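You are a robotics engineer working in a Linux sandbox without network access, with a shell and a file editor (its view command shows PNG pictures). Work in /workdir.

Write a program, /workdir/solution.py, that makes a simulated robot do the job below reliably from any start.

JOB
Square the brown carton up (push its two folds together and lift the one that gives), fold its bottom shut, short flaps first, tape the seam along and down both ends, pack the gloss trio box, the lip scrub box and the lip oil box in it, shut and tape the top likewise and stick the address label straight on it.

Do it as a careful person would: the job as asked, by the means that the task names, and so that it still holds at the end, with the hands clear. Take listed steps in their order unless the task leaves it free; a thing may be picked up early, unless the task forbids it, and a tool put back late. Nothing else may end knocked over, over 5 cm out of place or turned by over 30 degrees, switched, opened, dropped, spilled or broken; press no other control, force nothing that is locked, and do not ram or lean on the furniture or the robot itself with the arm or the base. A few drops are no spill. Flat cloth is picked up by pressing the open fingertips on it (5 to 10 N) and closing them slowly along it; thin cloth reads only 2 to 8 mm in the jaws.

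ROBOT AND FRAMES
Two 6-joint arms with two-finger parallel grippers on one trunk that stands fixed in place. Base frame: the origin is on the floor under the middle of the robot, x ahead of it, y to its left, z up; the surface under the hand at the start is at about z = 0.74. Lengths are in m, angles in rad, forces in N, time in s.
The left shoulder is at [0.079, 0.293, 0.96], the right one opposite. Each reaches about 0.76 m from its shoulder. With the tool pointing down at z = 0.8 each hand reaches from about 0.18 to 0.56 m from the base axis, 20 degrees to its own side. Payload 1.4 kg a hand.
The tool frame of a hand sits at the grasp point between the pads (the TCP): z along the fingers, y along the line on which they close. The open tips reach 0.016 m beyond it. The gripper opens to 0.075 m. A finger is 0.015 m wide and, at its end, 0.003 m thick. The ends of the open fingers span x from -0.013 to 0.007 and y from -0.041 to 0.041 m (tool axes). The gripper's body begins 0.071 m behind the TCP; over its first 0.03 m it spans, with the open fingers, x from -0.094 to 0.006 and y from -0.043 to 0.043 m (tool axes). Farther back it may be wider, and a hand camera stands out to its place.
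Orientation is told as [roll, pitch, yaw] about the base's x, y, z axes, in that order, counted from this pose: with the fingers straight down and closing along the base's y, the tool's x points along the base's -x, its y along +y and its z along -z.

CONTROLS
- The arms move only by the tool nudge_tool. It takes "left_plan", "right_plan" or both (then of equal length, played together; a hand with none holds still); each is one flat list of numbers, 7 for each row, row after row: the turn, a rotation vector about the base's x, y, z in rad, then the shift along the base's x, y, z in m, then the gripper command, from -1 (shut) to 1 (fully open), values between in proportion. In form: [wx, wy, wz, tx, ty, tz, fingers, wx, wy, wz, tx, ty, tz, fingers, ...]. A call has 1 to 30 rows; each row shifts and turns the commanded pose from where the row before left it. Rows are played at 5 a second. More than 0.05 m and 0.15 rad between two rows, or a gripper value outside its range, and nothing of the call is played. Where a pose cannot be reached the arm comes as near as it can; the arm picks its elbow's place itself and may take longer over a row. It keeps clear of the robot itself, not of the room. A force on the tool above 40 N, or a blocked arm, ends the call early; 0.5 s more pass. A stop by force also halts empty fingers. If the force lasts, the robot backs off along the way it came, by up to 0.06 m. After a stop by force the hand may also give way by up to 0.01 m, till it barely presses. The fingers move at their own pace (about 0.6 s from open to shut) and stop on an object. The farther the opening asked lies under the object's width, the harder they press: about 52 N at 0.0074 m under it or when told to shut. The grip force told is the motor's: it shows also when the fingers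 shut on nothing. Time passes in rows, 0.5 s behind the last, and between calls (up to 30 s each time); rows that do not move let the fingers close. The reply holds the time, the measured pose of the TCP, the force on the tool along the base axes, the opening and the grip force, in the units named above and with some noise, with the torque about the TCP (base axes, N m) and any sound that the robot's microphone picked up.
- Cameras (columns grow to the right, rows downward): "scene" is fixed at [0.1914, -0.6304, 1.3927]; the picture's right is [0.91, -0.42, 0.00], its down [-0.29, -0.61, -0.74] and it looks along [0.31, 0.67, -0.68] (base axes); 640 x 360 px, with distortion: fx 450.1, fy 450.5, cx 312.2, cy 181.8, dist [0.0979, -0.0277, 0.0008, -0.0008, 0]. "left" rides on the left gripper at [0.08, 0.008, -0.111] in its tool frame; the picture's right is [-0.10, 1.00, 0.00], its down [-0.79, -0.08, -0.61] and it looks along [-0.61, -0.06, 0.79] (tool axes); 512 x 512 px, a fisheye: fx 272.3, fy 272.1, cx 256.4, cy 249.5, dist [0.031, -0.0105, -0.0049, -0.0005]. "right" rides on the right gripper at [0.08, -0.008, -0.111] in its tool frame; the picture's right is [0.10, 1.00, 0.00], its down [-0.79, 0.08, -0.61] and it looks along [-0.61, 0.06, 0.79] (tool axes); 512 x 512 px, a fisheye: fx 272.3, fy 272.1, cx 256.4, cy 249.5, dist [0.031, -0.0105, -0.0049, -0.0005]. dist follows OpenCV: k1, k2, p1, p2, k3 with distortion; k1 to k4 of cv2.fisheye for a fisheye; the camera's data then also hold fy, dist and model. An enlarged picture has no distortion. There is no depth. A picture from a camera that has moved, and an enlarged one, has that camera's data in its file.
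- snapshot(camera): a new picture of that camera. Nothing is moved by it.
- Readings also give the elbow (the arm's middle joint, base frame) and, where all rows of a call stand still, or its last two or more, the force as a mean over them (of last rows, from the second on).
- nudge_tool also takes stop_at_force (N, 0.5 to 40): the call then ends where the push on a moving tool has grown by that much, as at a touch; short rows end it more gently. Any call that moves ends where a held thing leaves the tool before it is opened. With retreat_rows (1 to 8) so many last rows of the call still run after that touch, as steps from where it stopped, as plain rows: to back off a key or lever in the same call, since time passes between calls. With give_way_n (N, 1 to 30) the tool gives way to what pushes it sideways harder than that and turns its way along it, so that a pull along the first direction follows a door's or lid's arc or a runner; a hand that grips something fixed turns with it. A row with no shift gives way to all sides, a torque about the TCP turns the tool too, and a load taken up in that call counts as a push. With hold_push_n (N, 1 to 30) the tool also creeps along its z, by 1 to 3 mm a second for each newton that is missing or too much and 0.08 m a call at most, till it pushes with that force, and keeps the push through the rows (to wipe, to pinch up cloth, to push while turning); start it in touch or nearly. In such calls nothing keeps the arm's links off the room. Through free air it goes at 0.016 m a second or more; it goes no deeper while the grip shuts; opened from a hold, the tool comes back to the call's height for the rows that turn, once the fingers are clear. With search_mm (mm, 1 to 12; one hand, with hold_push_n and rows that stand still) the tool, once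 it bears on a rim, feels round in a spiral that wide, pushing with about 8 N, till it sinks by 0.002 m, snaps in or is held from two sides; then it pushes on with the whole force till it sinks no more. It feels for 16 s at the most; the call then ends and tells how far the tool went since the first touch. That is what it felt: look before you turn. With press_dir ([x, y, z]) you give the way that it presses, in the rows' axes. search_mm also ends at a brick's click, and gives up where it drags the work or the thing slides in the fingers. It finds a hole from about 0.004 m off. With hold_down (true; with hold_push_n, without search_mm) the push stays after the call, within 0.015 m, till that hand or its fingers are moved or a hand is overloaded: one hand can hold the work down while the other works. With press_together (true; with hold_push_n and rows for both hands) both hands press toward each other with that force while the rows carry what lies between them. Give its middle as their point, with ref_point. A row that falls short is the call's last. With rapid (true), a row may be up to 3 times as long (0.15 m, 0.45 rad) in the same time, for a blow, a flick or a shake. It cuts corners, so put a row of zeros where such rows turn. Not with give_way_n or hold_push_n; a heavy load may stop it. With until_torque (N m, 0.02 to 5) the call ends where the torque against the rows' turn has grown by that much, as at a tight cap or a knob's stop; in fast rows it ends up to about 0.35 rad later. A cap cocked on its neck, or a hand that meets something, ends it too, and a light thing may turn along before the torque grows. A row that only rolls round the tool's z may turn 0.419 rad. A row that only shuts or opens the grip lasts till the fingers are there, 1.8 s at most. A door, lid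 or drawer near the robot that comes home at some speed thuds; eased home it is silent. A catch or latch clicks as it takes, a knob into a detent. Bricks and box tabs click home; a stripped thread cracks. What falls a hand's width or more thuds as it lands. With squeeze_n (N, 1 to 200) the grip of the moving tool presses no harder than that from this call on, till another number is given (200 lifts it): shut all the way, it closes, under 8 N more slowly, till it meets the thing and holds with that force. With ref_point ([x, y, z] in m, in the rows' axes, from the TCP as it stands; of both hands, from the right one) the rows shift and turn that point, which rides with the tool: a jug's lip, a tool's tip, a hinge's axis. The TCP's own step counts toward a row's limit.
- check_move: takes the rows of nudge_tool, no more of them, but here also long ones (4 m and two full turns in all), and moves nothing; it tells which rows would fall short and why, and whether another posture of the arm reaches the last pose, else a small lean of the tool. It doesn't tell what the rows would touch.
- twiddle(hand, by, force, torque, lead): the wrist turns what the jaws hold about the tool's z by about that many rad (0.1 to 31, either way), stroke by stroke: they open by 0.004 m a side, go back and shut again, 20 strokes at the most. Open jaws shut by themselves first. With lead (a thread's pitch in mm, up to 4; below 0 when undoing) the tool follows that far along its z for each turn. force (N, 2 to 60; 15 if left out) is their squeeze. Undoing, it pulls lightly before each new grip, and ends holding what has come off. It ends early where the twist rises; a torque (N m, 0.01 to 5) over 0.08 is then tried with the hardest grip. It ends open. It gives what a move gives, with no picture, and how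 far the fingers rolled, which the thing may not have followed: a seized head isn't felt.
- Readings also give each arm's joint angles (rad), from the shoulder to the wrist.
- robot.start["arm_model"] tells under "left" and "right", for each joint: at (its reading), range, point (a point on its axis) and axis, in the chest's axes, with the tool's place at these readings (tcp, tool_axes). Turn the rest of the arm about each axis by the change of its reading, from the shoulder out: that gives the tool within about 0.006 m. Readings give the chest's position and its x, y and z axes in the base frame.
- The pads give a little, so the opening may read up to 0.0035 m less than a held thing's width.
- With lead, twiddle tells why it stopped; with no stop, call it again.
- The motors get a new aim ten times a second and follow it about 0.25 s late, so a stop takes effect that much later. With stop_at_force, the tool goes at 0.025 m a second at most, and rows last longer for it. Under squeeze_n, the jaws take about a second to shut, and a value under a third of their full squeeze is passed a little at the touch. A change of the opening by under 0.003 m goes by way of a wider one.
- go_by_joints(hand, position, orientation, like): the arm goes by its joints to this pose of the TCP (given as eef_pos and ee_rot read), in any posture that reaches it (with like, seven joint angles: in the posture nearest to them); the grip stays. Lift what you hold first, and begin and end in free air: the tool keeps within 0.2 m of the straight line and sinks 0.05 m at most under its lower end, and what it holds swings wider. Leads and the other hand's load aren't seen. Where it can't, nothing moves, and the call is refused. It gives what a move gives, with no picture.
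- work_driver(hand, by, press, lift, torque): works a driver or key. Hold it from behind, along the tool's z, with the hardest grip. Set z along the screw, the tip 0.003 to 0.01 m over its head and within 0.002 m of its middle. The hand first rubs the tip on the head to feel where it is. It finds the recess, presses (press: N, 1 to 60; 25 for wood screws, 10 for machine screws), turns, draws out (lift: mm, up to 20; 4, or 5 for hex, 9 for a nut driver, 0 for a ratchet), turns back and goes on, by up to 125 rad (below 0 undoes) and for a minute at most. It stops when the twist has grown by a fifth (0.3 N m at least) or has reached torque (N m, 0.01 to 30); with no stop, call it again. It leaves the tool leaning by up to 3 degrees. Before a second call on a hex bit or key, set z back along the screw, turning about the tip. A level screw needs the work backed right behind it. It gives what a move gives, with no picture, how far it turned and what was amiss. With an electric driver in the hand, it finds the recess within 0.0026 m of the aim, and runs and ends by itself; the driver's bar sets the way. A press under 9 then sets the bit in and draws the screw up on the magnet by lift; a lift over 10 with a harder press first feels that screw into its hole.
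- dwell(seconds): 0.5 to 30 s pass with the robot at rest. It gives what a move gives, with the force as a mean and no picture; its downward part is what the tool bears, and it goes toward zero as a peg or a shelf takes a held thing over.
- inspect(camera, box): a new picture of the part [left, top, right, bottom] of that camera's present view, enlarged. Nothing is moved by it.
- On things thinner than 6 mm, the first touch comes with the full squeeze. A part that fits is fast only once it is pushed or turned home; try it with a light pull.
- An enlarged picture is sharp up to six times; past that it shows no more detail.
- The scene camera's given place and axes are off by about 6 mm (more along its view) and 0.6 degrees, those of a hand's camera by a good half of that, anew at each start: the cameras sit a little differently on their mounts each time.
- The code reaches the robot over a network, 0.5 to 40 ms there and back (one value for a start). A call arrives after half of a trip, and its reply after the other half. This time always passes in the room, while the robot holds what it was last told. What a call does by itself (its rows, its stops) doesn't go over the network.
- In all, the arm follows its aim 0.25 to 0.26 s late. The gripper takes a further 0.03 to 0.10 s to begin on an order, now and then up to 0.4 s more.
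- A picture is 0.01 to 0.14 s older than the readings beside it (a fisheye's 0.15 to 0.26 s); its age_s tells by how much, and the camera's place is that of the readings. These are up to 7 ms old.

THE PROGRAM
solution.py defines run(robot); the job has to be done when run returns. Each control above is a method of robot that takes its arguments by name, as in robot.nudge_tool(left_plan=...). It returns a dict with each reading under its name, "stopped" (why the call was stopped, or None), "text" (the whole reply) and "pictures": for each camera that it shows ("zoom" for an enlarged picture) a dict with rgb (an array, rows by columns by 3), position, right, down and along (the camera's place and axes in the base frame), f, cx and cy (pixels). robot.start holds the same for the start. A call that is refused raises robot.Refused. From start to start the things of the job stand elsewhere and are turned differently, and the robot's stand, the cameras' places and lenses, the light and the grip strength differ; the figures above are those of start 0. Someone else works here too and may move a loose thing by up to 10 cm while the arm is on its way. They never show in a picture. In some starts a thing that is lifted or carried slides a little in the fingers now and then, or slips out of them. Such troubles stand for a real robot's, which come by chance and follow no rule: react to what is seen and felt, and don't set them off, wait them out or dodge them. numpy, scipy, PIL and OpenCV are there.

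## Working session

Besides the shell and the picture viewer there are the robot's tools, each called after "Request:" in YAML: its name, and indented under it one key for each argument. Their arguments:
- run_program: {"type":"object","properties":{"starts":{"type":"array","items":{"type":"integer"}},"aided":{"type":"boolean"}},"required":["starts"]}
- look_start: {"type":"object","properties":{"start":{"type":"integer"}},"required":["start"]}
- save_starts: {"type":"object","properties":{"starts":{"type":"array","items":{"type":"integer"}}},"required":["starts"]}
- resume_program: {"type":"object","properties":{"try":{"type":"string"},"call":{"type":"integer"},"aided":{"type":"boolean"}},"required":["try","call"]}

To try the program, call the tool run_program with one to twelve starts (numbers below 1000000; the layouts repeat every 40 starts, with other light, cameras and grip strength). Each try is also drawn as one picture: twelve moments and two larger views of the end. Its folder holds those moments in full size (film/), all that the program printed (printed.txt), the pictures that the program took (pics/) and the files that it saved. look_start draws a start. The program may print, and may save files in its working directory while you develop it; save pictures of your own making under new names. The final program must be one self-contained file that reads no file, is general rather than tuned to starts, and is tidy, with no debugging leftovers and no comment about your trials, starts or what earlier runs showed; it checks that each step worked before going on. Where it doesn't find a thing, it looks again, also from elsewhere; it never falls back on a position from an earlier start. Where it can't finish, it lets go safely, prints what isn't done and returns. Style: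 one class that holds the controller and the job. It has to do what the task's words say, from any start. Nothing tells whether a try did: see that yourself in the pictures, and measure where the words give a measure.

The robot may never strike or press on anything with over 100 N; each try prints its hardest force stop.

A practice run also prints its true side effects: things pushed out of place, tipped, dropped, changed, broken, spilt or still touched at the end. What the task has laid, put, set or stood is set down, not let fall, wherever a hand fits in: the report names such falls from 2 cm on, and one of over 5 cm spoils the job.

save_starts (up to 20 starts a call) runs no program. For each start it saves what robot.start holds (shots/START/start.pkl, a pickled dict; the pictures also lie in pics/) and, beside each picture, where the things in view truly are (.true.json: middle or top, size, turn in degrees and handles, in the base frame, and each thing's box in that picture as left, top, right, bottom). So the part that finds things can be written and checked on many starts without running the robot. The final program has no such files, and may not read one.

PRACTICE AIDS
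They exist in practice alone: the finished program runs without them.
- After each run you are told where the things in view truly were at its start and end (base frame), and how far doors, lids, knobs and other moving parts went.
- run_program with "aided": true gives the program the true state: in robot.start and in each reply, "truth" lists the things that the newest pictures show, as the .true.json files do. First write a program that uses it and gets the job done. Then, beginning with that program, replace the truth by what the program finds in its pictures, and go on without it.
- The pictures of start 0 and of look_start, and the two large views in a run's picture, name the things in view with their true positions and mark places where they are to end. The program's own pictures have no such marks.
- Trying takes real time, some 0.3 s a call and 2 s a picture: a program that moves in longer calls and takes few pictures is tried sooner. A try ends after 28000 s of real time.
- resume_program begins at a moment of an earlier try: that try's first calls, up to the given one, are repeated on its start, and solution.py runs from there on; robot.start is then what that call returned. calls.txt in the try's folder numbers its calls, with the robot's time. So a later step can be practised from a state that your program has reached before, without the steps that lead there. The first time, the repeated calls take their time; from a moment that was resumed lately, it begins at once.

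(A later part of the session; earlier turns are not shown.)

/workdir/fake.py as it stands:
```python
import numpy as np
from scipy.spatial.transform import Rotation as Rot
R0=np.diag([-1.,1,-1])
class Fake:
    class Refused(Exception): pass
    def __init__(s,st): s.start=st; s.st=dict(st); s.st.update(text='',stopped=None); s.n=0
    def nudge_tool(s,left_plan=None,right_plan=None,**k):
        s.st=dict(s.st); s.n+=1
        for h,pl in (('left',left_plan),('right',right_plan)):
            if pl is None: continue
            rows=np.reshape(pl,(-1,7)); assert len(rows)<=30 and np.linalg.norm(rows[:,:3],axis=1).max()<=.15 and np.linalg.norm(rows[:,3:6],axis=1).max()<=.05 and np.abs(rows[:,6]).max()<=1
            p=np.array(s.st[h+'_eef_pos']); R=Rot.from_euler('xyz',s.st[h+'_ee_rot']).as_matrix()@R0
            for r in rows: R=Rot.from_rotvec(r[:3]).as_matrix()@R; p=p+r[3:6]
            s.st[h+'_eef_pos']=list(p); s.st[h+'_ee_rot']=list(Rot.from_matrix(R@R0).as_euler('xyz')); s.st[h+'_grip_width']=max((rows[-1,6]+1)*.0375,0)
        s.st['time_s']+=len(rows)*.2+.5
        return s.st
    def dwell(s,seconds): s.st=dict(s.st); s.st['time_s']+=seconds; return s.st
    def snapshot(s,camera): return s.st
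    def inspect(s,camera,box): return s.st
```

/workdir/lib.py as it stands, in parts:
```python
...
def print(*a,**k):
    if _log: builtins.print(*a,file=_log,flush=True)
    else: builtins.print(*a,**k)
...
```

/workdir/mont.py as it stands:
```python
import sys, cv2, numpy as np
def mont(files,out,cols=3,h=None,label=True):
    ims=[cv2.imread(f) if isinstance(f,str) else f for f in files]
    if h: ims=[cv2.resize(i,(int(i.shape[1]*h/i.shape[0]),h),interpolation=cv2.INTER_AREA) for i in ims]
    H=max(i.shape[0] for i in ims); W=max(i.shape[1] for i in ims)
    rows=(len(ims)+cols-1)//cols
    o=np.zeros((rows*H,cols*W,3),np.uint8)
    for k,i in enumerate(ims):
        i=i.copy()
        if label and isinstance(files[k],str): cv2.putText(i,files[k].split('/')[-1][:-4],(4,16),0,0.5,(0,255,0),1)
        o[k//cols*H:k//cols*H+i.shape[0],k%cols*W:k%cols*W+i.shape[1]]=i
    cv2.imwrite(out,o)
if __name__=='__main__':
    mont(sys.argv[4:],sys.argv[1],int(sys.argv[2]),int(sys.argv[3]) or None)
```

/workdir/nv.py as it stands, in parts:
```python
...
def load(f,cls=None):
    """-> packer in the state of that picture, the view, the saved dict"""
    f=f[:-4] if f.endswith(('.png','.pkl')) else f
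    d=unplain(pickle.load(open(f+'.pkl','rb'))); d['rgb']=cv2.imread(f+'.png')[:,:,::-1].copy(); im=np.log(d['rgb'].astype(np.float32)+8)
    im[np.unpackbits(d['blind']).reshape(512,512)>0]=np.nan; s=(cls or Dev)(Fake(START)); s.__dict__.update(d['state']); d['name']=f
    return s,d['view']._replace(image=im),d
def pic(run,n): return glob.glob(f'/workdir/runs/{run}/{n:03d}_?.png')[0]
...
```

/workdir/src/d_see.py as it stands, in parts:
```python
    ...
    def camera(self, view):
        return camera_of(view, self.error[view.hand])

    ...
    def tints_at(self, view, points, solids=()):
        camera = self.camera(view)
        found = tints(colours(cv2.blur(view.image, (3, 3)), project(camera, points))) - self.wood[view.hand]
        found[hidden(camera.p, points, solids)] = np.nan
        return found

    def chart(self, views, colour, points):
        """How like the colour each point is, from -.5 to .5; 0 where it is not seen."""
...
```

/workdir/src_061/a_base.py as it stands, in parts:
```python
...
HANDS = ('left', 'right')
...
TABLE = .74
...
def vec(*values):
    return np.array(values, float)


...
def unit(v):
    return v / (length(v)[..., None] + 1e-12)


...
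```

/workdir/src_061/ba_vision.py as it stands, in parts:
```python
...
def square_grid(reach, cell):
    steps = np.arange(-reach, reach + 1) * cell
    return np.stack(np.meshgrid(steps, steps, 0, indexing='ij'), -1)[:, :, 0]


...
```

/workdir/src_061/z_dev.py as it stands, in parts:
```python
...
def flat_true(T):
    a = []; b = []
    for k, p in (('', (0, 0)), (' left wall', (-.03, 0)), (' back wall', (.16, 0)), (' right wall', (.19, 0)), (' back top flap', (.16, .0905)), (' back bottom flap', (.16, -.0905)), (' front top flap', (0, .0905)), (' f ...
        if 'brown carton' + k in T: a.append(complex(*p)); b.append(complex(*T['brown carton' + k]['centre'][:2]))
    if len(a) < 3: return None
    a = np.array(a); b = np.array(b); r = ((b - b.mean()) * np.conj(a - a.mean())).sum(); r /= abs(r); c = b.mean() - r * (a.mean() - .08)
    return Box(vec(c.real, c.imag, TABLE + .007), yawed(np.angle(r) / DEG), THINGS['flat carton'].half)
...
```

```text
truly, parts that move: brown carton front bottom flap turns from 90 (shut) to 0 (open) degrees: 0 at the start, -1.7 to 90.5 on the way, 90 at the end; brown carton left bottom flap turns from 90 (shut) to 0 (open) degrees: 0 at the start, 0 to 158.3 on the way, 89.7 at the end; brown carton back bottom flap turns from 90 (shut) to 0 (open) degrees: 0 at the start, -5.3 to 90.4 on the way, 90 at the end; brown carton right bottom flap turns from 90 (shut) to 0 (open) degrees: -0 at the start, -0 to 151.9 on the way, 89.7 at the end; brown carton left wall turns from 90 (shut) to 0 (open) degrees: 2 at the start, 2 to 135 on the way, 87.7 at the end; brown carton back wall turns from 90 (shut) to 0 (open) degrees: 178 at the start, 45 to 178 on the way, 92.3 at the end; brown carton right wall turns from 90 (shut) to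 0 (open) degrees: 2 at the start, 2 to 135 on the way, 87.7 at the end; brown carton left top flap turns from 90 (shut) to 0 (open) degrees: 0 at the start, -0.2 to 146.1 on the way, 89.9 at the end

start 423: the program ran to its end; ended at 2302 s after 1182 calls; force stops 0; side effects: none; picture: runs/062_start423/film.png
truly, at the start (base frame, m): gloss trio box middle [0.315, 0.1, 0.753], turned -172.0 degrees; brown carton inside top [0.419, -0.168, 0.823], turned -90.0 degrees; lip scrub box middle [0.461, 0.299, 0.76], turned 115.0 degrees; lip oil box middle [0.48, 0.055, 0.756], turned -54.0 degrees; address label middle [0.578, 0.112, 0.815], turned -90.0 degrees; brown carton left bottom flap middle [0.377, -0.138, 0.748], turned to 0.0 degrees (shut 90.0, open 0.0); brown carton front bottom flap middle [0.373, -0.168, 0.742], turned to 0.0 degrees (shut 90.0, open 0.0); brown carton left wall middle [0.464, -0.138, 0.748], turned to 2.0 degrees (shut 90.0, open 0.0); brown carton back bottom flap middle [0.373, -0.328, 0.751], turned to 0.0 degrees (shut 90.0, open 0.0); brown carton back wall middle [0.464, -0.328, 0.751], turned to 178.0 degrees (shut 90.0, open 0.0); brown carton left top flap middle [0.551, -0.138, 0.748], turned to 0.0 degrees (shut 90.0, open 0.0); brown carton right bottom flap middle [0.377, -0.358, 0.745], turned to -0.0 degrees (shut 90.0, open 0.0); brown carton front top flap middle [0.555, -0.168, 0.742], turned to 0.0 degrees (shut 90.0, open 0.0); brown carton right wall middle [0.464, -0.358, 0.745], turned to 2.0 degrees (shut 90.0, open 0.0); brown carton back top flap middle [0.555, -0.328, 0.751], turned to 0.0 degrees (shut 90.0, open 0.0); label feeder middle [0.604, 0.112, 0.777], turned -90.0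 degrees
truly, at the end (base frame, m): brown carton middle [0.28, -0.016, 0.792], turned 90.0 degrees; gloss trio box middle [0.338, -0.019, 0.76], turned 90.0 degrees; lip scrub box middle [0.328, -0.012, 0.793], turned 91.0 degrees; lip oil box middle [0.289, 0.174, 0.756], turned -31.0 degrees; address label middle [0.578, 0.112, 0.815], turned -90.0 degrees; brown carton right top flap middle [0.361, 0.099, 0.88], turned to 0.2 degrees (shut 90.0, open 0.0); brown carton right wall middle [0.361, 0.099, 0.792], turned to 88.0 degrees (shut 90.0, open 0.0); red tape gun middle [0.429, -0.528, 0.769], turned 37.0 degrees; brown carton left top flap middle [0.362, -0.124, 0.88], turned to 0.4 degrees (shut 90.0, open 0.0); brown carton front top flap middle [0.27, -0.016, 0.882], turned to -14.1 degrees (shut 90.0, open 0.0); brown carton back top flap middle [0.453, -0.01, 0.883], turned to -14.0 degrees (shut 90.0, open 0.0); brown carton right bottom flap middle [0.363, 0.058, 0.746], turned to 89.9 degrees (shut 90.0, open 0.0); brown carton left wall middle [0.362, -0.125, 0.792], turned to 88.0 degrees (shut 90.0, open 0.0); brown carton back wall middle [0.444, -0.01, 0.792], turned to 92.0 degrees (shut 90.0, open 0.0); brown carton front bottom flap middle [0.321, -0.016, 0.742], turned to 90.2 degrees (shut 90.0, open 0.0); brown carton back bottom flap middle [0.403, -0.01, 0.742], turned to 90.1 degrees (shut 90.0, open 0.0)
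truly, parts that move: brown carton left bottom flap turns from 90 (shut) to 0 (open) degrees: 0 at the start, 0 to 151 on the way, 89.9 at the end; brown carton front bottom flap turns from 90 (shut) to 0 (open) degrees: 0 at the start, -0.9 to 90.5 on the way, 90.2 at the end; brown carton left wall turns from 90 (shut) to 0 (open) degrees: 2 at the start, 2 to 135 on the way, 88 at the end; brown carton back bottom flap turns from 90 (shut) to 0 (open) degrees: 0 at the start, -2 to 90.4 on the way, 90.1 at the end; brown carton back wall turns from 90 (shut) to 0 (open) degrees: 178 at the start, 45 to 178 on the way, 92 at the end; brown carton left top flap turns from 90 (shut) to 0 (open) degrees: 0 at the start, 0 to 0.8 on the way, 0.4 at the end; brown carton right bottom flap turns from 90 (shut) to 0 (open) degrees: -0 at the start, -0 to 156.3 on the way, 89.9 at the end; brown carton front top flap turns from 90 (shut) to 0 (open) degrees: 0 at the start, -31.8 to 3.6 on the way, -14.1 at the end
Trying to pack the lip oil box: the lip oil box does not come within reach.
Trying to pack the lip oil box: the lip oil box does not come within reach.
Trying to pack the lip oil box: the lip oil box does not come within reach.
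Trying to pack the lip oil box: the lip oil box does not come within reach.
Trying to pack the lip oil box: the lip oil box does not come within reach.
Trying to pack the lip oil box: the lip oil box does not come within reach.
Trying to pack the lip oil box: the lip oil box does not come within reach.
Not done: pack the lip oil box; fold the top's short flaps; fold the top's long flaps; tape the top; put the tape gun back; stick the label on

start 424: the program ran to its end; ended at 1674 s after 725 calls; force stops 0; side effects: none; picture: runs/062_start424/film.png
truly, at the start (base frame, m): brown carton middle [0.461, -0.186, 0.742], turned -95.0 degrees; gloss trio box middle [0.417, 0.133, 0.753], turned 166.0 degrees; brown carton inside top [0.416, -0.182, 0.823], turned -95.0 degrees; lip scrub box middle [0.488, 0.332, 0.76], turned 48.0 degrees; lip oil box middle [0.584, 0.048, 0.756], turned -178.0 degrees; address label middle [0.593, 0.18, 0.815], turned -68.0 degrees; brown carton left bottom flap middle [0.377, -0.148, 0.748], turned to 0.0 degrees (shut 90.0, open 0.0); brown carton front bottom flap middle [0.37, -0.178, 0.742], turned to 0.0 degrees (shut 90.0, open 0.0); brown carton back bottom flap middle [0.355, -0.337, 0.751], turned to 0.0 degrees (shut 90.0, open 0.0); brown carton left wall middle [0.464, -0.156, 0.748], turned to 2.0 degrees (shut 90.0, open 0.0); brown carton right bottom flap middle [0.356, -0.367, 0.745], turned to -0.0 degrees (shut 90.0, open 0.0); brown carton back wall middle [0.446, -0.346, 0.751], turned to 178.0 degrees (shut 90.0, open 0.0); brown carton right wall middle [0.443, -0.376, 0.745], turned to 2.0 degrees (shut 90.0, open 0.0); label feeder middle [0.617, 0.189, 0.777], turned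 -68.0 degrees; brown carton left top flap middle [0.551, -0.165, 0.748], turned to 0.0 degrees (shut 90.0, open 0.0); brown carton front top flap middle [0.552, -0.195, 0.742], turned to 0.0 degrees (shut 90.0, open 0.0)
truly, at the end (base frame, m): brown carton middle [0.374, -0.152, 0.792], turned 148.0 degrees; address label middle [0.428, -0.053, 0.845], turned -122.0 degrees; red tape gun middle [0.438, -0.543, 0.769], turned 17.0 degrees; brown carton front top flap middle [0.396, -0.118, 0.843], turned to 90.3 degrees (shut 90.0, open 0.0); brown carton right top flap middle [0.355, -0.042, 0.838], turned to 92.1 degrees (shut 90.0, open 0.0); brown carton right wall middle [0.32, -0.022, 0.792], turned to 87.7 degrees (shut 90.0, open 0.0); brown carton left top flap middle [0.474, -0.121, 0.838], turned to 92.3 degrees (shut 90.0, open 0.0); brown carton back top flap middle [0.434, -0.045, 0.843], turned to 90.3 degrees (shut 90.0, open 0.0); label feeder middle [0.617, 0.189, 0.777], turned -68.0 degrees; brown carton left wall middle [0.51, -0.141, 0.792], turned to 87.7 degrees (shut 90.0, open 0.0); brown carton front bottom flap middle [0.396, -0.118, 0.742], turned to 90.0 degrees (shut 90.0, open 0.0)
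truly, parts that move: brown carton left bottom flap turns from 90 (shut) to 0 (open) degrees: 0 at the start, 0 to 156 on the way, 89.7 at the end; brown carton front bottom flap turns from 90 (shut) to 0 (open) degrees: 0 at the start, -2.4 to 90.5 on the way, 90 at the end; brown carton back bottom flap turns from 90 (shut) to 0 (open) degrees: 0 at the start, -3.4 to 90.3 on the way, 90 at the end; brown carton left wall turns from 90 (shut) to 0 (open) degrees: 2 at the start, 2 to 132.1 on the way, 87.7 at the end; brown carton right bottom flap turns from 90 (shut) to 0 (open) degrees: -0 at the start, -0 to 147.1 on the way, 89.7 at the end; brown carton back wall turns from 90 (shut) to 0 (open) degrees: 178 at the start, 47.9 to 178 on the way, 92.3 at the end; brown carton right wall turns from 90 (shut) to 0 (open) degrees: 2 at the start, 2 to 132.1 on the way, 87.7 at the end; brown carton left top flap turns from 90 (shut) to 0 (open) degrees: 0 at the start, -0.7 to 152.3 on the way, 92.3 at the end
Trying to tape the top: a move was stopped (stopped in row 11 (right hand): the held thing left the tool; the commanded pose is now the measured one).

start 425: the program ran to its end; ended at 961 s after 575 calls; force stops 0; side effects: none; picture: runs/062_start425/film.png
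truly, at the start (base frame, m): gloss trio box middle [0.346, 0.186, 0.753], turned -108.0 degrees; brown carton inside top [0.516, -0.149, 0.823], turned -109.0 degrees; lip scrub box middle [0.508, 0.306, 0.76], turned -149.0 degrees; lip oil box middle [0.493, 0.09, 0.756], turned -104.0 degrees; address label middle [0.635, 0.208, 0.815], turned -99.0 degrees; brown carton front bottom flap middle [0.471, -0.134, 0.742], turned to 0.0 degrees (shut 90.0, open 0.0); brown carton left bottom flap middle [0.485, -0.106, 0.748], turned to 0.0 degrees (shut 90.0, open 0.0); brown carton back bottom flap middle [0.42, -0.285, 0.751], turned to 0.0 degrees (shut 90.0, open 0.0); brown carton right bottom flap middle [0.414, -0.315, 0.745], turned to -0.0 degrees (shut 90.0, open 0.0); brown carton left wall middle [0.567, -0.134, 0.748], turned to 2.0 degrees (shut 90.0, open 0.0); label feeder middle [0.661, 0.204, 0.777], turned -99.0 degrees; brown carton back wall middle [0.507, -0.314, 0.751], turned to 178.0 degrees (shut 90.0, open 0.0); brown carton right wall middle [0.497, -0.343, 0.745], turned to 2.0 degrees (shut 90.0, open 0.0)
truly, at the end (base frame, m): brown carton middle [0.558, -0.163, 0.742], turned -109.0 degrees; gloss trio box middle [0.346, 0.186, 0.753], turned -108.0 degrees; brown carton inside top [0.516, -0.149, 0.823], turned -109.0 degrees; lip oil box middle [0.493, 0.09, 0.756], turned -104.0 degrees; address label middle [0.635, 0.208, 0.815], turned -99.0 degrees; brown carton right bottom flap middle [0.414, -0.315, 0.745], turned to -0.0 degrees (shut 90.0, open 0.0); brown carton back bottom flap middle [0.42, -0.285, 0.751], turned to 0.0 degrees (shut 90.0, open 0.0); brown carton right wall middle [0.497, -0.343, 0.745],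 turned to 2.0 degrees (shut 90.0, open 0.0); brown carton back wall middle [0.507, -0.314, 0.751], turned to 178.0 degrees (shut 90.0, open 0.0); red tape gun middle [0.503, -0.549, 0.769], turned -14.0 degrees; brown carton right top flap middle [0.58, -0.371, 0.745], turned to -0.0 degrees (shut 90.0, open 0.0); brown carton back top flap middle [0.593, -0.344, 0.751], turned to 0.0 degrees (shut 90.0, open 0.0); brown carton front bottom flap middle [0.471, -0.134, 0.742], turned to 0.0 degrees (shut 90.0, open 0.0); label feeder middle [0.661, 0.204, 0.777], turned -99.0 degrees; brown carton left bottom flap middle [0.485, -0.106, 0.748], turned to 0.0 degrees (shut 90.0, open 0.0)
truly, parts that move: brown carton front bottom flap turns from 90 (shut) to 0 (open) degrees: 0 at the start, 0 to 0 on the way, 0 at the end; brown carton left bottom flap turns from 90 (shut) to 0 (open) degrees: 0 at the start, 0 to 0 on the way, 0 at the end; brown carton back bottom flap turns from 90 (shut) to 0 (open) degrees: 0 at the start, 0 to 0 on the way, 0 at the end; brown carton right bottom flap turns from 90 (shut) to 0 (open) degrees: -0 at the start, -0 to -0 on the way, -0 at the end; brown carton left wall turns from 90 (shut) to 0 (open) degrees: 2 at the start, 2 to 2 on the way, 2 at the end; brown carton back wall turns from 90 (shut) to 0 (open) degrees: 178 at the start, 178 to 178 on the way, 178 at the end; brown carton right wall turns from 90 (shut) to 0 (open) degrees: 2 at the start, 2 to 2 on the way, 2 at the end; brown carton right top flap turns from 90 (shut) to 0 (open) degrees: -0 at the start, -0 to -0 on the way, -0 at the end
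Trying to find the things: the flat carton is not seen well enough to gauge the arms.
Trying to find the things: the flat carton is not seen well enough to gauge the arms.
Trying to find the things: the flat carton is not seen well enough to gauge the arms.
Trying to find the things: the flat carton is not seen well enough to gauge the arms.
Trying to find the things: the flat carton is not seen well enough to gauge the arms.
Trying to find the things: the flat carton is not seen well enough to gauge the arms.
Trying to find the things: the flat carton is not seen well enough to gauge the arms.
Not done: find the things; make room; square the carton up; stand the carton bottom up; fold the bottom's short flaps; fold the bottom's long flaps; tape the bottom; turn the carton over; pack the gloss trio box; pack the lip scrub box; pack the lip oil box; fold the top's short flaps; fold the top's long flaps; tape the top; put the tape gun back; stick the label on

start 426: the program ran to its end; ended at 1600 s after 699 calls; force stops 0; side effects: none; picture: runs/062_start426/film.png
truly, at the start (base frame, m): brown carton middle [0.428, -0.116, 0.742], turned -101.0 degrees; gloss trio box middle [0.339, 0.253, 0.753], turned 96.0 degrees; brown carton inside top [0.384, -0.108, 0.823], turned -101.0 degrees; lip scrub box middle [0.483, 0.357, 0.76], turned -58.0 degrees; lip oil box middle [0.317, 0.118, 0.756], turned 109.0 degrees; address label middle [0.579, 0.161, 0.815], turned -103.0 degrees; brown carton left bottom flap middle [0.348, -0.07, 0.748], turned to 0.0 degrees (shut 90.0, open 0.0); brown carton front bottom flap middle [0.338, -0.099, 0.742], turned to 0.0 degrees (shut 90.0, open 0.0); brown carton left wall middle [0.434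, -0.086, 0.748], turned to 2.0 degrees (shut 90.0, open 0.0); brown carton back bottom flap middle [0.308, -0.256, 0.751], turned to 0.0 degrees (shut 90.0, open 0.0); brown carton back wall middle [0.398, -0.273, 0.751], turned to 178.0 degrees (shut 90.0, open 0.0); brown carton right bottom flap middle [0.307, -0.286, 0.745], turned to -0.0 degrees (shut 90.0, open 0.0); brown carton left top flap middle [0.52, -0.103, 0.748], turned to 0.0 degrees (shut 90.0, open 0.0); brown carton front top flap middle [0.518, -0.133, 0.742], turned to 0.0 degrees (shut 90.0, open 0.0); brown carton right wall middle [0.392, -0.303, 0.745], turned to 2.0 degrees (shut 90.0, open 0.0); label feeder middle [0.604, 0.155, 0.777], turned -103.0 degrees
truly, at the end (base frame, m): brown carton middle [0.368, -0.137, 0.792], turned 148.0 degrees; address label middle [0.427, -0.035, 0.845], turned -122.0 degrees; red tape gun middle [0.468, -0.574, 0.769], turned 20.0 degrees; brown carton right top flap middle [0.35, -0.027, 0.838], turned to 91.2 degrees (shut 90.0, open 0.0); brown carton right wall middle [0.314, -0.007, 0.792], turned to 87.8 degrees (shut 90.0, open 0.0); brown carton front top flap middle [0.39, -0.103, 0.843], turned to 90.2 degrees (shut 90.0, open 0.0); brown carton back top flap middle [0.428, -0.03, 0.843], turned to 90.1 degrees (shut 90.0, open 0.0); brown carton back wall middle [0.45, 0.004, 0.792], turned to 92.2 degrees (shut 90.0, open 0.0); brown carton left top flap middle [0.468, -0.106, 0.837], turned to 92.5 degrees (shut 90.0, open 0.0); label feeder middle [0.604, 0.155, 0.777], turned -103.0 degrees; brown carton left wall middle [0.504, -0.126, 0.792], turned to 87.8 degrees (shut 90.0, open 0.0); brown carton front bottom flap middle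 [0.39, -0.103, 0.742], turned to 90.0 degrees (shut 90.0, open 0.0)
truly, parts that move: brown carton left bottom flap turns from 90 (shut) to 0 (open) degrees: 0 at the start, 0 to 157.4 on the way, 89.7 at the end; brown carton front bottom flap turns from 90 (shut) to 0 (open) degrees: 0 at the start, -1.7 to 90.5 on the way, 90 at the end; brown carton left wall turns from 90 (shut) to 0 (open) degrees: 2 at the start, 2 to 132.8 on the way, 87.8 at the end; brown carton back bottom flap turns from 90 (shut) to 0 (open) degrees: 0 at the start, -5.3 to 90.4 on the way, 90 at the end; brown carton back wall turns from 90 (shut) to 0 (open) degrees: 178 at the start, 47.2 to 178 on the way, 92.2 at the end; brown carton right bottom flap turns from 90 (shut) to 0 (open) degrees: -0 at the start, -0 to 156.9 on the way, 89.7 at the end; brown carton left top flap turns from 90 (shut) to 0 (open) degrees: 0 at the start, -0.9 to 152.4 on the way, 92.5 at the end; brown carton front top flap turns from 90 (shut) to 0 (open) degrees: 0 at the start, -35.1 to 90.4 on the way, 90.2 at the end
Trying to make room: the lip oil box is not in the jaws.

start 427: the program ran to its end; ended at 1709 s after 747 calls; force stops 0; side effects: none; picture: runs/062_start427/film.png
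truly, at the start (base frame, m): brown carton middle [0.436, -0.228, 0.742], turned -83.0 degrees; gloss trio box middle [0.429, 0.263, 0.753], turned -59.0 degrees; brown carton inside top [0.391, -0.234, 0.823], turned -83.0 degrees; lip scrub box middle [0.452, 0.108, 0.76], turned 165.0 degrees; lip oil box middle [0.364, -0.014, 0.756], turned 24.0 degrees; address label middle [0.59, 0.098, 0.815], turned -80.0 degrees; brown carton left bottom flap middle [0.345, -0.209, 0.748], turned to 0.0 degrees (shut 90.0, open 0.0); brown carton front bottom flap middle [0.345, -0.239, 0.742], turned to 0.0 degrees (shut 90.0, open 0.0); brown carton left wall middle [0.432, -0.198, 0.748], turned to 2.0 degrees (shut 90.0, open 0.0); brown carton back bottom flap middle [0.364, -0.398, 0.751], turned to 0.0 degrees (shut 90.0, open 0.0); brown carton left top flap middle [0.519, -0.188, 0.748], turned to 0.0 degrees (shut 90.0, open 0.0); brown carton back wall middle [0.455, -0.387, 0.751], turned to 178.0 degrees (shut 90.0, open 0.0); brown carton front top flap middle [0.526, -0.217, 0.742], turned to 0.0 degrees (shut 90.0, open 0.0); brown carton right bottom flap middle [0.372, -0.428, 0.745], turned to -0.0 degrees (shut 90.0, open 0.0); brown carton right wall middle [0.459, -0.417, 0.745], turned to 2.0 degrees (shut 90.0, open 0.0); brown carton back top flap middle [0.546, -0.376, 0.751], turned to 0.0 degrees (shut 90.0, open 0.0)
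truly, at the end (base frame, m): brown carton middle [0.39, -0.201, 0.792], turned 150.0 degrees; address label middle [0.445, -0.097, 0.845], turned -120.0 degrees; brown carton front top flap middle [0.41, -0.166, 0.843], turned to 90.2 degrees (shut 90.0, open 0.0); brown carton left top flap middle [0.489, -0.166, 0.839], turned to 89.9 degrees (shut 90.0, open 0.0); red tape gun middle [0.45, -0.606, 0.769], turned 13.0 degrees; brown carton right top flap middle [0.368, -0.092, 0.839], turned to 89.9 degrees (shut 90.0, open 0.0); brown carton left wall middle [0.525, -0.185, 0.792], turned to 88.1 degrees (shut 90.0, open 0.0); brown carton back top flap middle [0.447, -0.092, 0.843], turned to 90.2 degrees (shut 90.0, open 0.0); brown carton right wall middle [0.332, -0.073, 0.792], turned to 88.1 degrees (shut 90.0, open 0.0); label feeder middle [0.616, 0.102, 0.777], turned -80.0 degrees; brown carton back wall middle [0.468, -0.057, 0.792], turned to 91.9 degrees (shut 90.0, open 0.0); brown carton back bottom flap middle [0.447, -0.092, 0.742], turned to 90.0 degrees (shut 90.0, open 0.0)
truly, parts that move: brown carton left bottom flap turns from 90 (shut) to 0 (open) degrees: 0 at the start, 0 to 157.9 on the way, 89.7 at the end; brown carton front bottom flap turns from 90 (shut) to 0 (open) degrees: 0 at the start, -2.3 to 90.6 on the way, 90 at the end; brown carton left wall turns from 90 (shut) to 0 (open) degrees: 2 at the start, 2 to 135 on the way, 88.1 at the end; brown carton back bottom flap turns from 90 (shut) to 0 (open) degrees: 0 at the start, -3 to 90.4 on the way, 90 at the end; brown carton left top flap turns from 90 (shut) to 0 (open) degrees: 0 at the start, 0 to 148.1 on the way, 89.9 at the end; brown carton back wall turns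 from 90 (shut) to 0 (open) degrees: 178 at the start, 45 to 178 on the way, 91.9 at the end; brown carton front top flap turns from 90 (shut) to 0 (open) degrees: 0 at the start, -30.9 to 90.3 on the way, 90.2 at the end; brown carton right bottom flap turns from 90 (shut) to 0 (open) degrees: -0 at the start, -0 to 153.2 on the way, 89.7 at the end
Trying to pack the lip scrub box: a move was stopped (stopped in row 9 (left hand): the held thing left the tool; the commanded pose is now the measured one).

start 428: the program ran to its end; ended at 961 s after 572 calls; force stops 0; side effects: none; picture: runs/062_start428/film.png
truly, at the start (base frame, m): gloss trio box middle [0.347, 0.011, 0.753], turned -84.0 degrees; brown carton inside top [0.442, -0.151, 0.823], turned -78.0 degrees; lip scrub box middle [0.488, 0.105, 0.76], turned -94.0 degrees; lip oil box middle [0.376, 0.152, 0.756], turned 118.0 degrees; address label middle [0.589, 0.131, 0.815], turned -105.0 degrees; brown carton left bottom flap middle [0.394, -0.131, 0.748], turned to 0.0 degrees (shut 90.0, open 0.0); brown carton front bottom flap middle [0.397, -0.161, 0.742], turned to 0.0 degrees (shut 90.0, open 0.0); brown carton left wall middle [0.48, -0.112, 0.748], turned to 2.0 degrees (shut 90.0, open 0.0); brown carton back bottom flap middle [0.431, -0.317, 0.751], turned to 0.0 degrees (shut 90.0, open 0.0); brown carton left top flap middle [0.565, -0.093, 0.748], turned to 0.0 degrees (shut 90.0, open 0.0); brown carton back wall middle [0.52, -0.298, 0.751], turned to 178.0 degrees (shut 90.0, open 0.0); brown carton front top flap middle [0.575, -0.122, 0.742], turned to 0.0 degrees (shut 90.0, open 0.0); brown carton back top flap middle [0.609, -0.278, 0.751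], turned to 0.0 degrees (shut 90.0, open 0.0); label feeder middle [0.614, 0.124, 0.777], turned -105.0 degrees; red tape gun middle [0.49, -0.497, 0.769], turned 19.0 degrees
truly, at the end (base frame, m): brown carton middle [0.486, -0.141, 0.742], turned -78.0 degrees; gloss trio box middle [0.347, 0.011, 0.753], turned -84.0 degrees; brown carton inside top [0.442, -0.151, 0.823], turned -78.0 degrees; lip scrub box middle [0.488, 0.105, 0.76], turned -94.0 degrees; lip oil box middle [0.376, 0.152, 0.756], turned 118.0 degrees; address label middle [0.589, 0.131, 0.815], turned -105.0 degrees; brown carton back bottom flap middle [0.431, -0.317, 0.751], turned to 0.0 degrees (shut 90.0, open 0.0); red tape gun middle [0.49, -0.497, 0.769], turned 19.0 degrees; brown carton back wall middle [0.52, -0.298, 0.751], turned to 178.0 degrees (shut 90.0, open 0.0); brown carton front bottom flap middle [0.397, -0.161, 0.742], turned to 0.0 degrees (shut 90.0, open 0.0); brown carton left bottom flap middle [0.394, -0.131, 0.748], turned to 0.0 degrees (shut 90.0, open 0.0); label feeder middle [0.614, 0.124, 0.777], turned -105.0 degrees; brown carton back top flap middle [0.609, -0.278, 0.751], turned to 0.0 degrees (shut 90.0, open 0.0); brown carton left wall middle [0.48, -0.112, 0.748], turned to 2.0 degrees (shut 90.0, open 0.0)
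truly, parts that move: brown carton left bottom flap turns from 90 (shut) to 0 (open) degrees: 0 at the start, 0 to 0 on the way, 0 at the end; brown carton front bottom flap turns from 90 (shut) to 0 (open) degrees: 0 at the start, 0 to 0 on the way, 0 at the end; brown carton left wall turns from 90 (shut) to 0 (open) degrees: 2 at the start, 2 to 2 on the way, 2 at the end; brown carton back bottom flap turns from 90 (shut) to 0 (open) degrees: 0 at the start, 0 to 0 on the way, 0 at the end; brown carton left top flap turns from 90 (shut) to 0 (open) degrees: 0 at the start, 0 to 0 on the way, 0 at the end; brown carton back wall turns from 90 (shut) to 0 (open) degrees: 178 at the start, 178 to 178 on the way, 178 at the end; brown carton front top flap turns from 90 (shut) to 0 (open) degrees: 0 at the start, 0 to 0 on the way, 0 at the end; brown carton back top flap turns from 90 (shut) to 0 (open) degrees: 0 at the start, 0 to 0 on the way, 0 at the end
Trying to find the things: the flat carton is not seen well enough to gauge the arms.
Trying to find the things: the flat carton is not seen well enough to gauge the arms.
Trying to find the things: the flat carton is not seen well enough to gauge the arms.
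Trying to find the things: the flat carton is not seen well enough to gauge the arms.
Trying to find the things: the flat carton is not seen well enough to gauge the arms.
Trying to find the things: the flat carton is not seen well enough to gauge the arms.
Trying to find the things: the flat carton is not seen well enough to gauge the arms.
Not done: find the things; make room; square the carton up; stand the carton bottom up; fold the bottom's short flaps; fold the bottom's long flaps; tape the bottom; turn the carton over; pack the gloss trio box; pack the lip scrub box; pack the lip oil box; fold the top's short flaps; fold the top's long flaps; tape the top; put the tape gun back; stick the label on
```

```bash
cd /workdir && cp -r src src_062; for s in 425 428 418 417; do head -6 runs/062_start$s/log.txt | cut -c1-200; done; cat nv.py | head -30; python3 mont.py v/m.png 6 260 runs/062_start425/0{09,10,11,12,13,14,15,16,17,18,19,20}_?.png runs/062_start428/0{09,10,11,12,13,14,15,16,17,18,19,20}_?.png
```

```text
STEP 0 find the things call 0 t0 real 0
find flat carton 0.41 14,-95 94.6 at 546,-334 -14
TROUBLE T the flat carton is not seen well enough to gauge the arms ['survey:1476', 'calibrate:2264', 'calibrate:1152']
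find flat carton 0.44 8,-93 94.6 at 540,-332 -14
TROUBLE T the flat carton is not seen well enough to gauge the arms ['survey:1476', 'calibrate:2264', 'calibrate:1152']
find flat carton 0.45 19,-99 90.6 at 551,-337 -18
STEP 0 find the things call 0 t0 real 0
find flat carton 0.5 77,-81 -92.3 at 580,-301 -170
TROUBLE T the flat carton is not seen well enough to gauge the arms ['survey:1476', 'calibrate:2264', 'calibrate:1152']
find flat carton 0.51 73,-81 -92.3 at 576,-301 -170
TROUBLE T the flat carton is not seen well enough to gauge the arms ['survey:1476', 'calibrate:2264', 'calibrate:1152']
find flat carton 0.49 79,-81 -92.3 at 582,-301 -170
STEP 0 find the things call 0 t0 real 0
find flat carton 0.46 85,-84 -93.4 at 590,-319 -172
TROUBLE T the flat carton is not seen well enough to gauge the arms ['survey:1476', 'calibrate:2264', 'calibrate:1152']
find flat carton 0.5 69,-88 -91.4 at 574,-322 -170
cal 16 1,2,2,1,2,4,3,2,1,6,2,1,1,4,2 frame -9,-9,0 -0.8
cal 24 3,2,2,3,1,2,1,2,2,1,1,2,4,2,2,1,2,2,1,1,2,1 frame -11,-10,0 -1.0
STEP 0 find the things call 0 t0 real 0
find flat carton 0.34 -1,9 0.5 at 505,-246 -108
cal 16 3,1,1,4,4,2,2,1,2,2,1,1,2,2,5,2 frame -13,-5,0 -1.1
cal 24 2,3,2,2,1,1,1,1,2,2,4,1,2,2,1,1,1,1,1,2,2,3,1 frame -14,-7,0 -0.8
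find gloss trio box 0.49 -3,0 -0.2 at 442,122 -92
find lip scrub box 0.41 -9,-1 4.3 at 601,216 -132
"""dev helpers on the new sources"""
import sys,os,glob,pickle,json,re
SRC=''.join(open('/workdir/src/'+f).read() for f in sorted(os.listdir('/workdir/src')) if f[0] in 'abcdez' and f.endswith('.py'))
exec(compile(SRC,'ALL','exec'))
from mont import mont
from fake import Fake
START=pickle.load(open('/workdir/shots/0/start.pkl','rb'))
def load(f,cls=None):
    """-> packer in the state of that picture, the view, the saved dict"""
    f=f[:-4] if f.endswith(('.png','.pkl')) else f
    d=unplain(pickle.load(open(f+'.pkl','rb'))); d['rgb']=cv2.imread(f+'.png')[:,:,::-1].copy(); im=np.log(d['rgb'].astype(np.float32)+8)
    im[np.unpackbits(d['blind']).reshape(512,512)>0]=np.nan; s=(cls or Dev)(Fake(START)); s.__dict__.update(d['state']); d['name']=f
    return s,d['view']._replace(image=im),d
def pic(run,n): return glob.glob(f'/workdir/runs/{run}/{n:03d}_?.png')[0]
def dots(im,cam,P,col=(0,255,0),k=1,r=.8):
    for q in project(cam,P): cv2.circle(im,tuple(np.round(((q+.5)*k-.5)*16).astype(int)),int(r*16),col,-1,cv2.LINE_AA,4)
```

View /workdir/v/m.png

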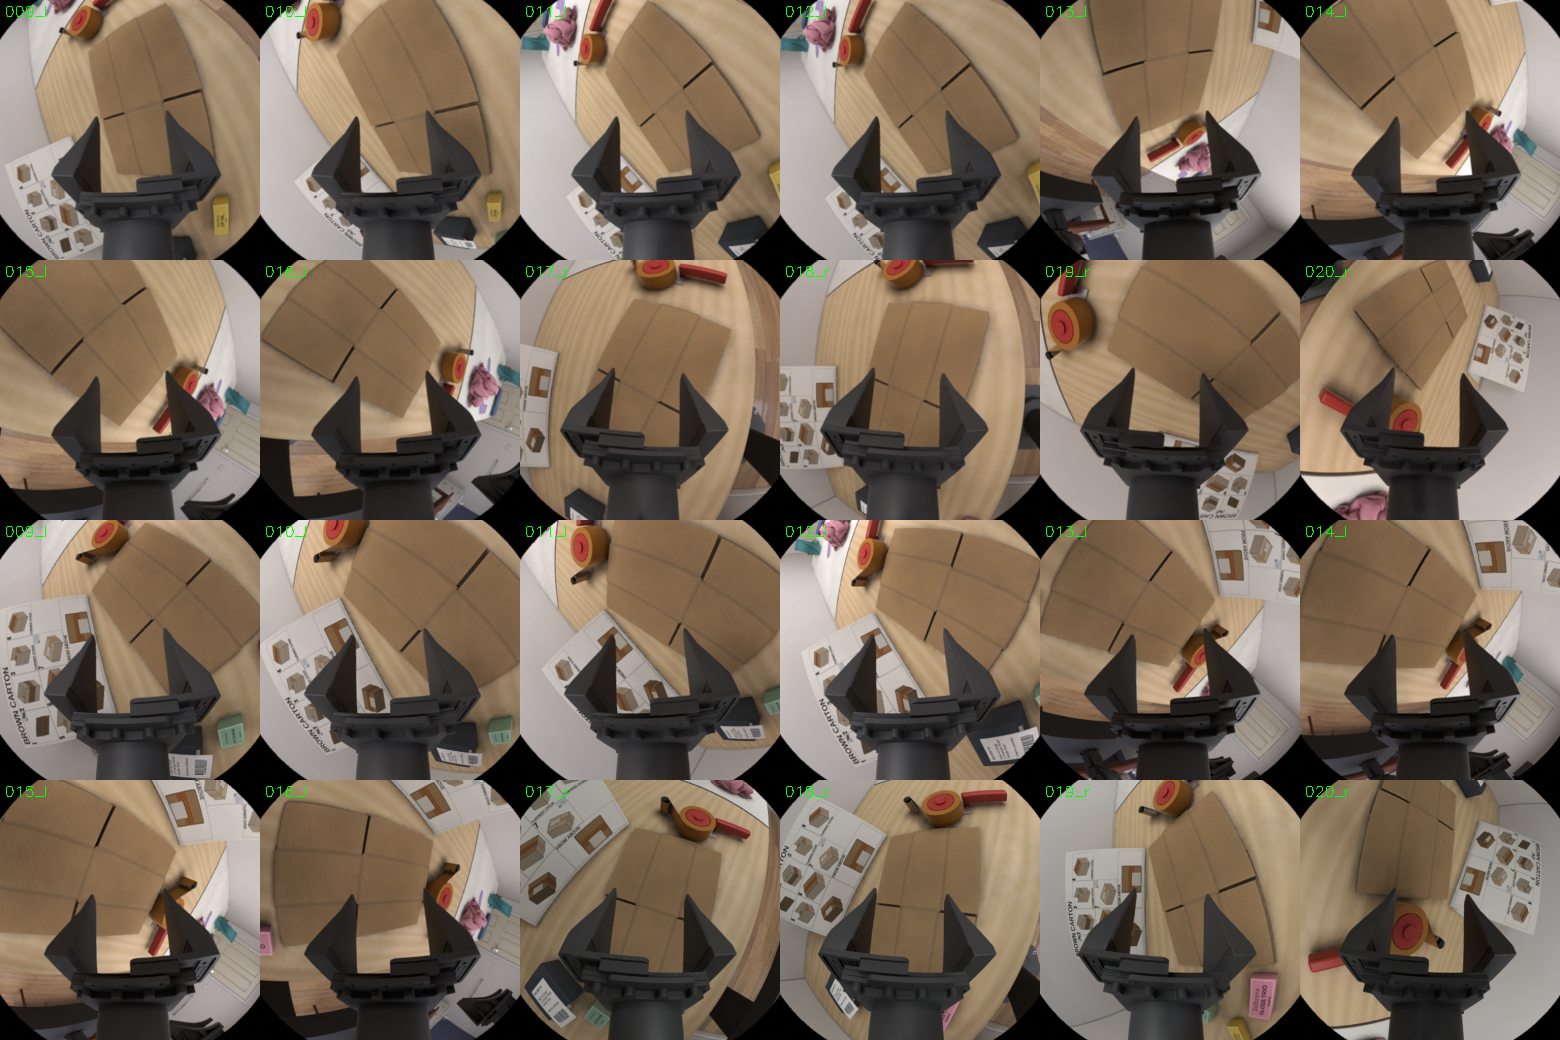

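```bash
cd /workdir && sed -n 1,112p src/ba_vision.py; sed -n 1,44p src/bb_things.py | grep -n -A14 "def flat_shape"; sed -n 61,72p src/bb_things.py
```

```text
# ---------------------------------------------------------------- seeing

Camera = namedtuple('Camera', 'p R lens')
# A hand camera's picture (logarithmic colours, nan where the robot hides the scene) and its arm's joint readings.
View = namedtuple('View', 'hand q mount image')
# Points along edges, the stretch that each stands for, the way to the edge's bright side, and its kind.
Edges = namedtuple('Edges', 'points steps sides kinds')
# Fitted parameters and cameras, the information on both, and for each view how much edge each point lies on.
Fit = namedtuple('Fit', 'x cameras information support')
STEP, LINE, ANY = range(3)
GAZE = frame_zx(vec(-.3, 0, 1), EX)
WOBBLE = np.repeat([.002, .35 * DEG], 3)
ERROR_SPREADS = np.r_[vec(1, 1, 1, 2.5, 2, 2.5) * DEG, .003, .003, .004, [.35 * DEG] * 3, .009, .007, .004, [.7 * DEG] * 3]
# Brightness, red over green and green over blue against the table's wood, and the spread of brightness and hue.
COLOURS = {'wood': (0, 0, 0, .4, .04), 'card': (-.35, .07, .07, .4, .04), 'tape': (-.32, .23, .32, .6, .11),
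           'pink': (-.15, .23, -.34, .5, .11), 'green': (-.17, -.33, -.08, .5, .1), 'yellow': (-.15, 0, .42, .5, .12),
           'red': (-.46, .72, -.13, .6, .2), 'white': (.2, -.13, -.22, .35, .07), 'black': (-.9, -.15, -.26, .6, .12)}


def project(camera, points):
    fx, fy, cx, cy, *dist = camera.lens
    x, y, z = np.moveaxis((points - camera.p) @ camera.R, -1, 0)
    r = np.hypot(x, y) + 1e-12
    angle = np.arctan2(r, z)
    scale = angle * np.polyval([*dist[::-1], 1], np.minimum(angle ** 2, 1.5)) / r
    return np.stack([cx + fx * x * scale, cy + fy * y * scale], -1)


def wobbled(camera, x):
    return camera._replace(p=camera.p + camera.R @ x[:3], R=camera.R @ turn(x[3:]))


def carried(mount, p, R):
    return mount._replace(p=p + R @ mount.p, R=R @ mount.R)


def arm_of(hand, error):
    return Arm(ARMS[hand].root + error[12:15], turn(error[15:]))


def camera_of(view, error):
    """The camera of a view, given the errors of the joints' zeros, of the camera's mount and of the arm's mount."""
    return wobbled(carried(view.mount, *forward(arm_of(view.hand, error), view.q + error[:6])[:2]), error[6:12])


def colours(image, pixels):
    flat = pixels.reshape(len(pixels), -1, 2).astype(np.float32)
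    found = cv2.remap(image, flat[..., 0], flat[..., 1], cv2.INTER_LINEAR, borderValue=(np.nan,) * 3)
    return found.reshape(*pixels.shape[:-1], 3)


def tints(values):
    return values @ np.array([[1 / 3, 1, 0], [1 / 3, -1, 1], [1 / 3, 0, -1]], np.float32)


def likeness(tint, colour):
    *mean, light, hue = COLOURS[colour]
    miss = (tint - mean) / (light, hue, hue)
    return np.exp(-dot(miss, miss) / 2)


def gaze_at(target, direction, distance, up):
    """The waypoint from which a hand's camera has the target in the clear part of its picture."""
    R = frame_zx(direction, up) @ GAZE.T
    return Way(target - unit(direction) * distance - R @ LENS, R, 1)


def blind_spots(mount, grip, size):
    """The pixels that show the hand itself or lie outside the lens."""
    finger = np.array([[.008, -.002, .019], [-.008, -.002, .019], [.008, .006, .019], [.008, -.002, -.07],
                       [-.055, -.002, -.04], [.008, .012, -.03], [.01, .03, -.06], [-.05, .03, -.06]])
    finger = finger + EY * .01875 * (grip + 1)
    body = np.array([[x, y, z] for x in (-.09, .01) for y in (-.048, .048) for z in (-.062, -.09, -.2)])
    rows, columns = np.indices(size)
    mask = (np.hypot(columns - mount.lens[2], rows - mount.lens[3]) > 290).astype(np.uint8)
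    for part in (finger, finger * vec(1, -1, 1), body):
        between = np.linspace(part[:, None], part[None], 5).reshape(-1, 3)
        cv2.fillConvexPoly(mask, cv2.convexHull(project(mount, between).astype(np.int32)), 1)
    return mask


def hidden(eye, points, solids):
    """Whether a box stands between the eye and each point."""
    rays, found = points - eye, np.zeros(points.shape[:-1], bool)
    for box in solids:
        start, way, half = (eye - box.c) @ box.R, rays @ box.R + 1e-12, box.half - .0006
        near, far = (-np.sign(way) * half - start) / way, (np.sign(way) * half - start) / way
        enter, leave = reduce(np.maximum, near.T).T, reduce(np.minimum, far.T).T
        found |= (enter < np.minimum(leave, 1)) & (leave > 0)
    return found


def square_grid(reach, cell):
    steps = np.arange(-reach, reach + 1) * cell
    return np.stack(np.meshgrid(steps, steps, 0, indexing='ij'), -1)[:, :, 0]


def best_match(charts, cell, marks, yaws, allowed):
    """Score, cell and yaw at which the marks, coloured rectangles, stand out best in their charts."""
    best = (-9, 0, 0)
    for yaw in yaws:
        score = allowed - 1.
        for chart, (_, middle, half, framed) in zip(charts, marks):
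            around = square_grid(int((length(np.abs(middle[:2]) + half) * 1.1 + .02) / cell), cell) @ yawed(yaw) - middle
            gap = np.maximum(np.abs(around[..., 0]) - half[0], np.abs(around[..., 1]) - half[1])
            inside, band = gap < 0, (gap > 0) & (gap < .012 + .1 * min(half))
            weights = (inside / inside.sum() - framed * band / band.sum()) / len(marks)
            score = score + cv2.filter2D(chart, -1, weights.astype(np.float32), borderType=cv2.BORDER_CONSTANT)
        best = max(best, (score.max(), score.argmax(), yaw))
    return best
16:def flat_shape(eye):
17-    """Edges and creases of the flat carton; x runs from the fold under its upper short wall to the other fold."""
18-    def at(x, y):
19-        return vec(x, y, min((x + .19) / .16, 1) * .0056)
20-
21-    edges = [edge(at(.19, -.048), at(.19, .048), EX, STEP), edge(at(-.03, -.045), at(-.03, .045), EX, LINE)]
22-    for k in (1, -1):
23-        edges += [edge(at(.188, k * .052), at(.188, k * .128), EX, STEP),
24-                  edge(at(-.187, k * .0465), at(-.033, k * .0465), EY, LINE),
25-                  edge(at(-.027, k * .05), at(.187, k * .05), EY, LINE),
26-                  edge(at(-.03, k * .055), at(-.03, k * .125), EX, LINE)]
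27-        facing = (eye[1] * k - .13) / eye[2]
28-        if facing < 0:
29-            edges += [edge(at(-.027, k * .13), at(.187, k * .13), EY * k, STEP),
30-                      edge(at(-.187, k * .1265), at(-.033, k * .1265), EY * k, STEP)]
    'tape gun': Thing(vec(.154, .063, .029), ['red', 'tape', 'black'],
                      [Mark('red', (.036, .009, .026), (.034, .034)), Mark('red', (-.09, -.017, .015), (.06, .012))],
                      range(-180, 180, 6), lambda eye: (GUN_EDGES, [HANDLE, block(ROLL, (.04, .04, .022))])),
    'label feeder': Thing(vec(.06, .085, .038), ['white', 'black'],
                          [Mark('white', LABEL.c, LABEL.half[:2]), Mark('black', (0, .045, .037), (.055, .011), False)]
                          + [Mark('black', (x, 0, .037), (.009, .05), False) for x in (-.05, .05)],
                          range(-90, 90, 6), lambda eye: (edges_of([LABEL, FEEDER], .009), [LABEL, FEEDER])),
    'label': plain_box('white', .057, .038, .0002),
    'table': Thing(vec(.36, .6, 0), [], [Mark('wood', (0, 0, 0), (.36, .6), False)], range(-60, 60, 2), None),
    'leaflet': Thing(vec(.21, .03, 0), [], [Mark('white', (0, .03, 0), (.21, .03)), Mark('wood', (0, -.015, 0), (.21, .015), False)],
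                     range(-21, 22, 3), None)}
```

```bash
cd /workdir && cat > t60.py <<'EOF'
from nv import *
out=[]
for run in sys.argv[1:]:
    L=[load(pic(run,n)) for n in range(1,9)]; views=[l[1] for l in L]
    s,_,d=load(pic(run,9)); P=square_grid(110,.005)+vec(.5,-.15,TABLE+.007)
    P=P[30:-30]
    ch=s.chart(views,'card',P); im=np.clip((ch+.5)*255,0,255).astype(np.uint8)
    # colour mosaic
    tot=0;W=1e-6
    for v in views:
        t=s.tints_at(v,P,[s.room['trunk']]); w=np.isfinite(t[...,0])*unit(s.camera(v).p-P)[...,2]**4; tot=tot+np.nan_to_num(t)*w[...,None]; W=W+w
    t=tot/W[...,None]
    f=lambda x,k:np.clip(128+x*k,0,255).astype(np.uint8)
    row=[im,f(t[...,0],150),f(t[...,1],600),f(t[...,2],600)]
    out.append(np.hstack([cv2.resize(x[::-1,::-1],None,fx=1.7,fy=1.7) for x in row]))
    tb=flat_true(d['truth']); inn=(np.abs((P-tb.c)@tb.R)[...,:2]<(.15,.1)).all(-1)
    print(run,'card tint',np.round(np.median(t[inn],0),3),'wood',{h:np.round(s.wood[h],2) for h in HANDS})
cv2.imwrite('v/m.png',np.vstack(out))
EOF
python3 t60.py 062_start425 062_start428 062_start418 062_start417
```

```text
062_start425 card tint [-0.209  0.065  0.054] wood {'left': array([5.01, 0.14, 0.22]), 'right': array([4.9 , 0.17, 0.25])}
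062_start428 card tint [-0.242  0.061  0.06 ] wood {'left': array([4.96, 0.15, 0.23]), 'right': array([4.85, 0.14, 0.25])}
062_start418 card tint [-0.192  0.063  0.058] wood {'left': array([4.8 , 0.21, 0.29]), 'right': array([4.89, 0.17, 0.28])}
062_start417 card tint [-0.171  0.056  0.047] wood {'left': array([4.82, 0.15, 0.23]), 'right': array([4.83, 0.18, 0.26])}
```

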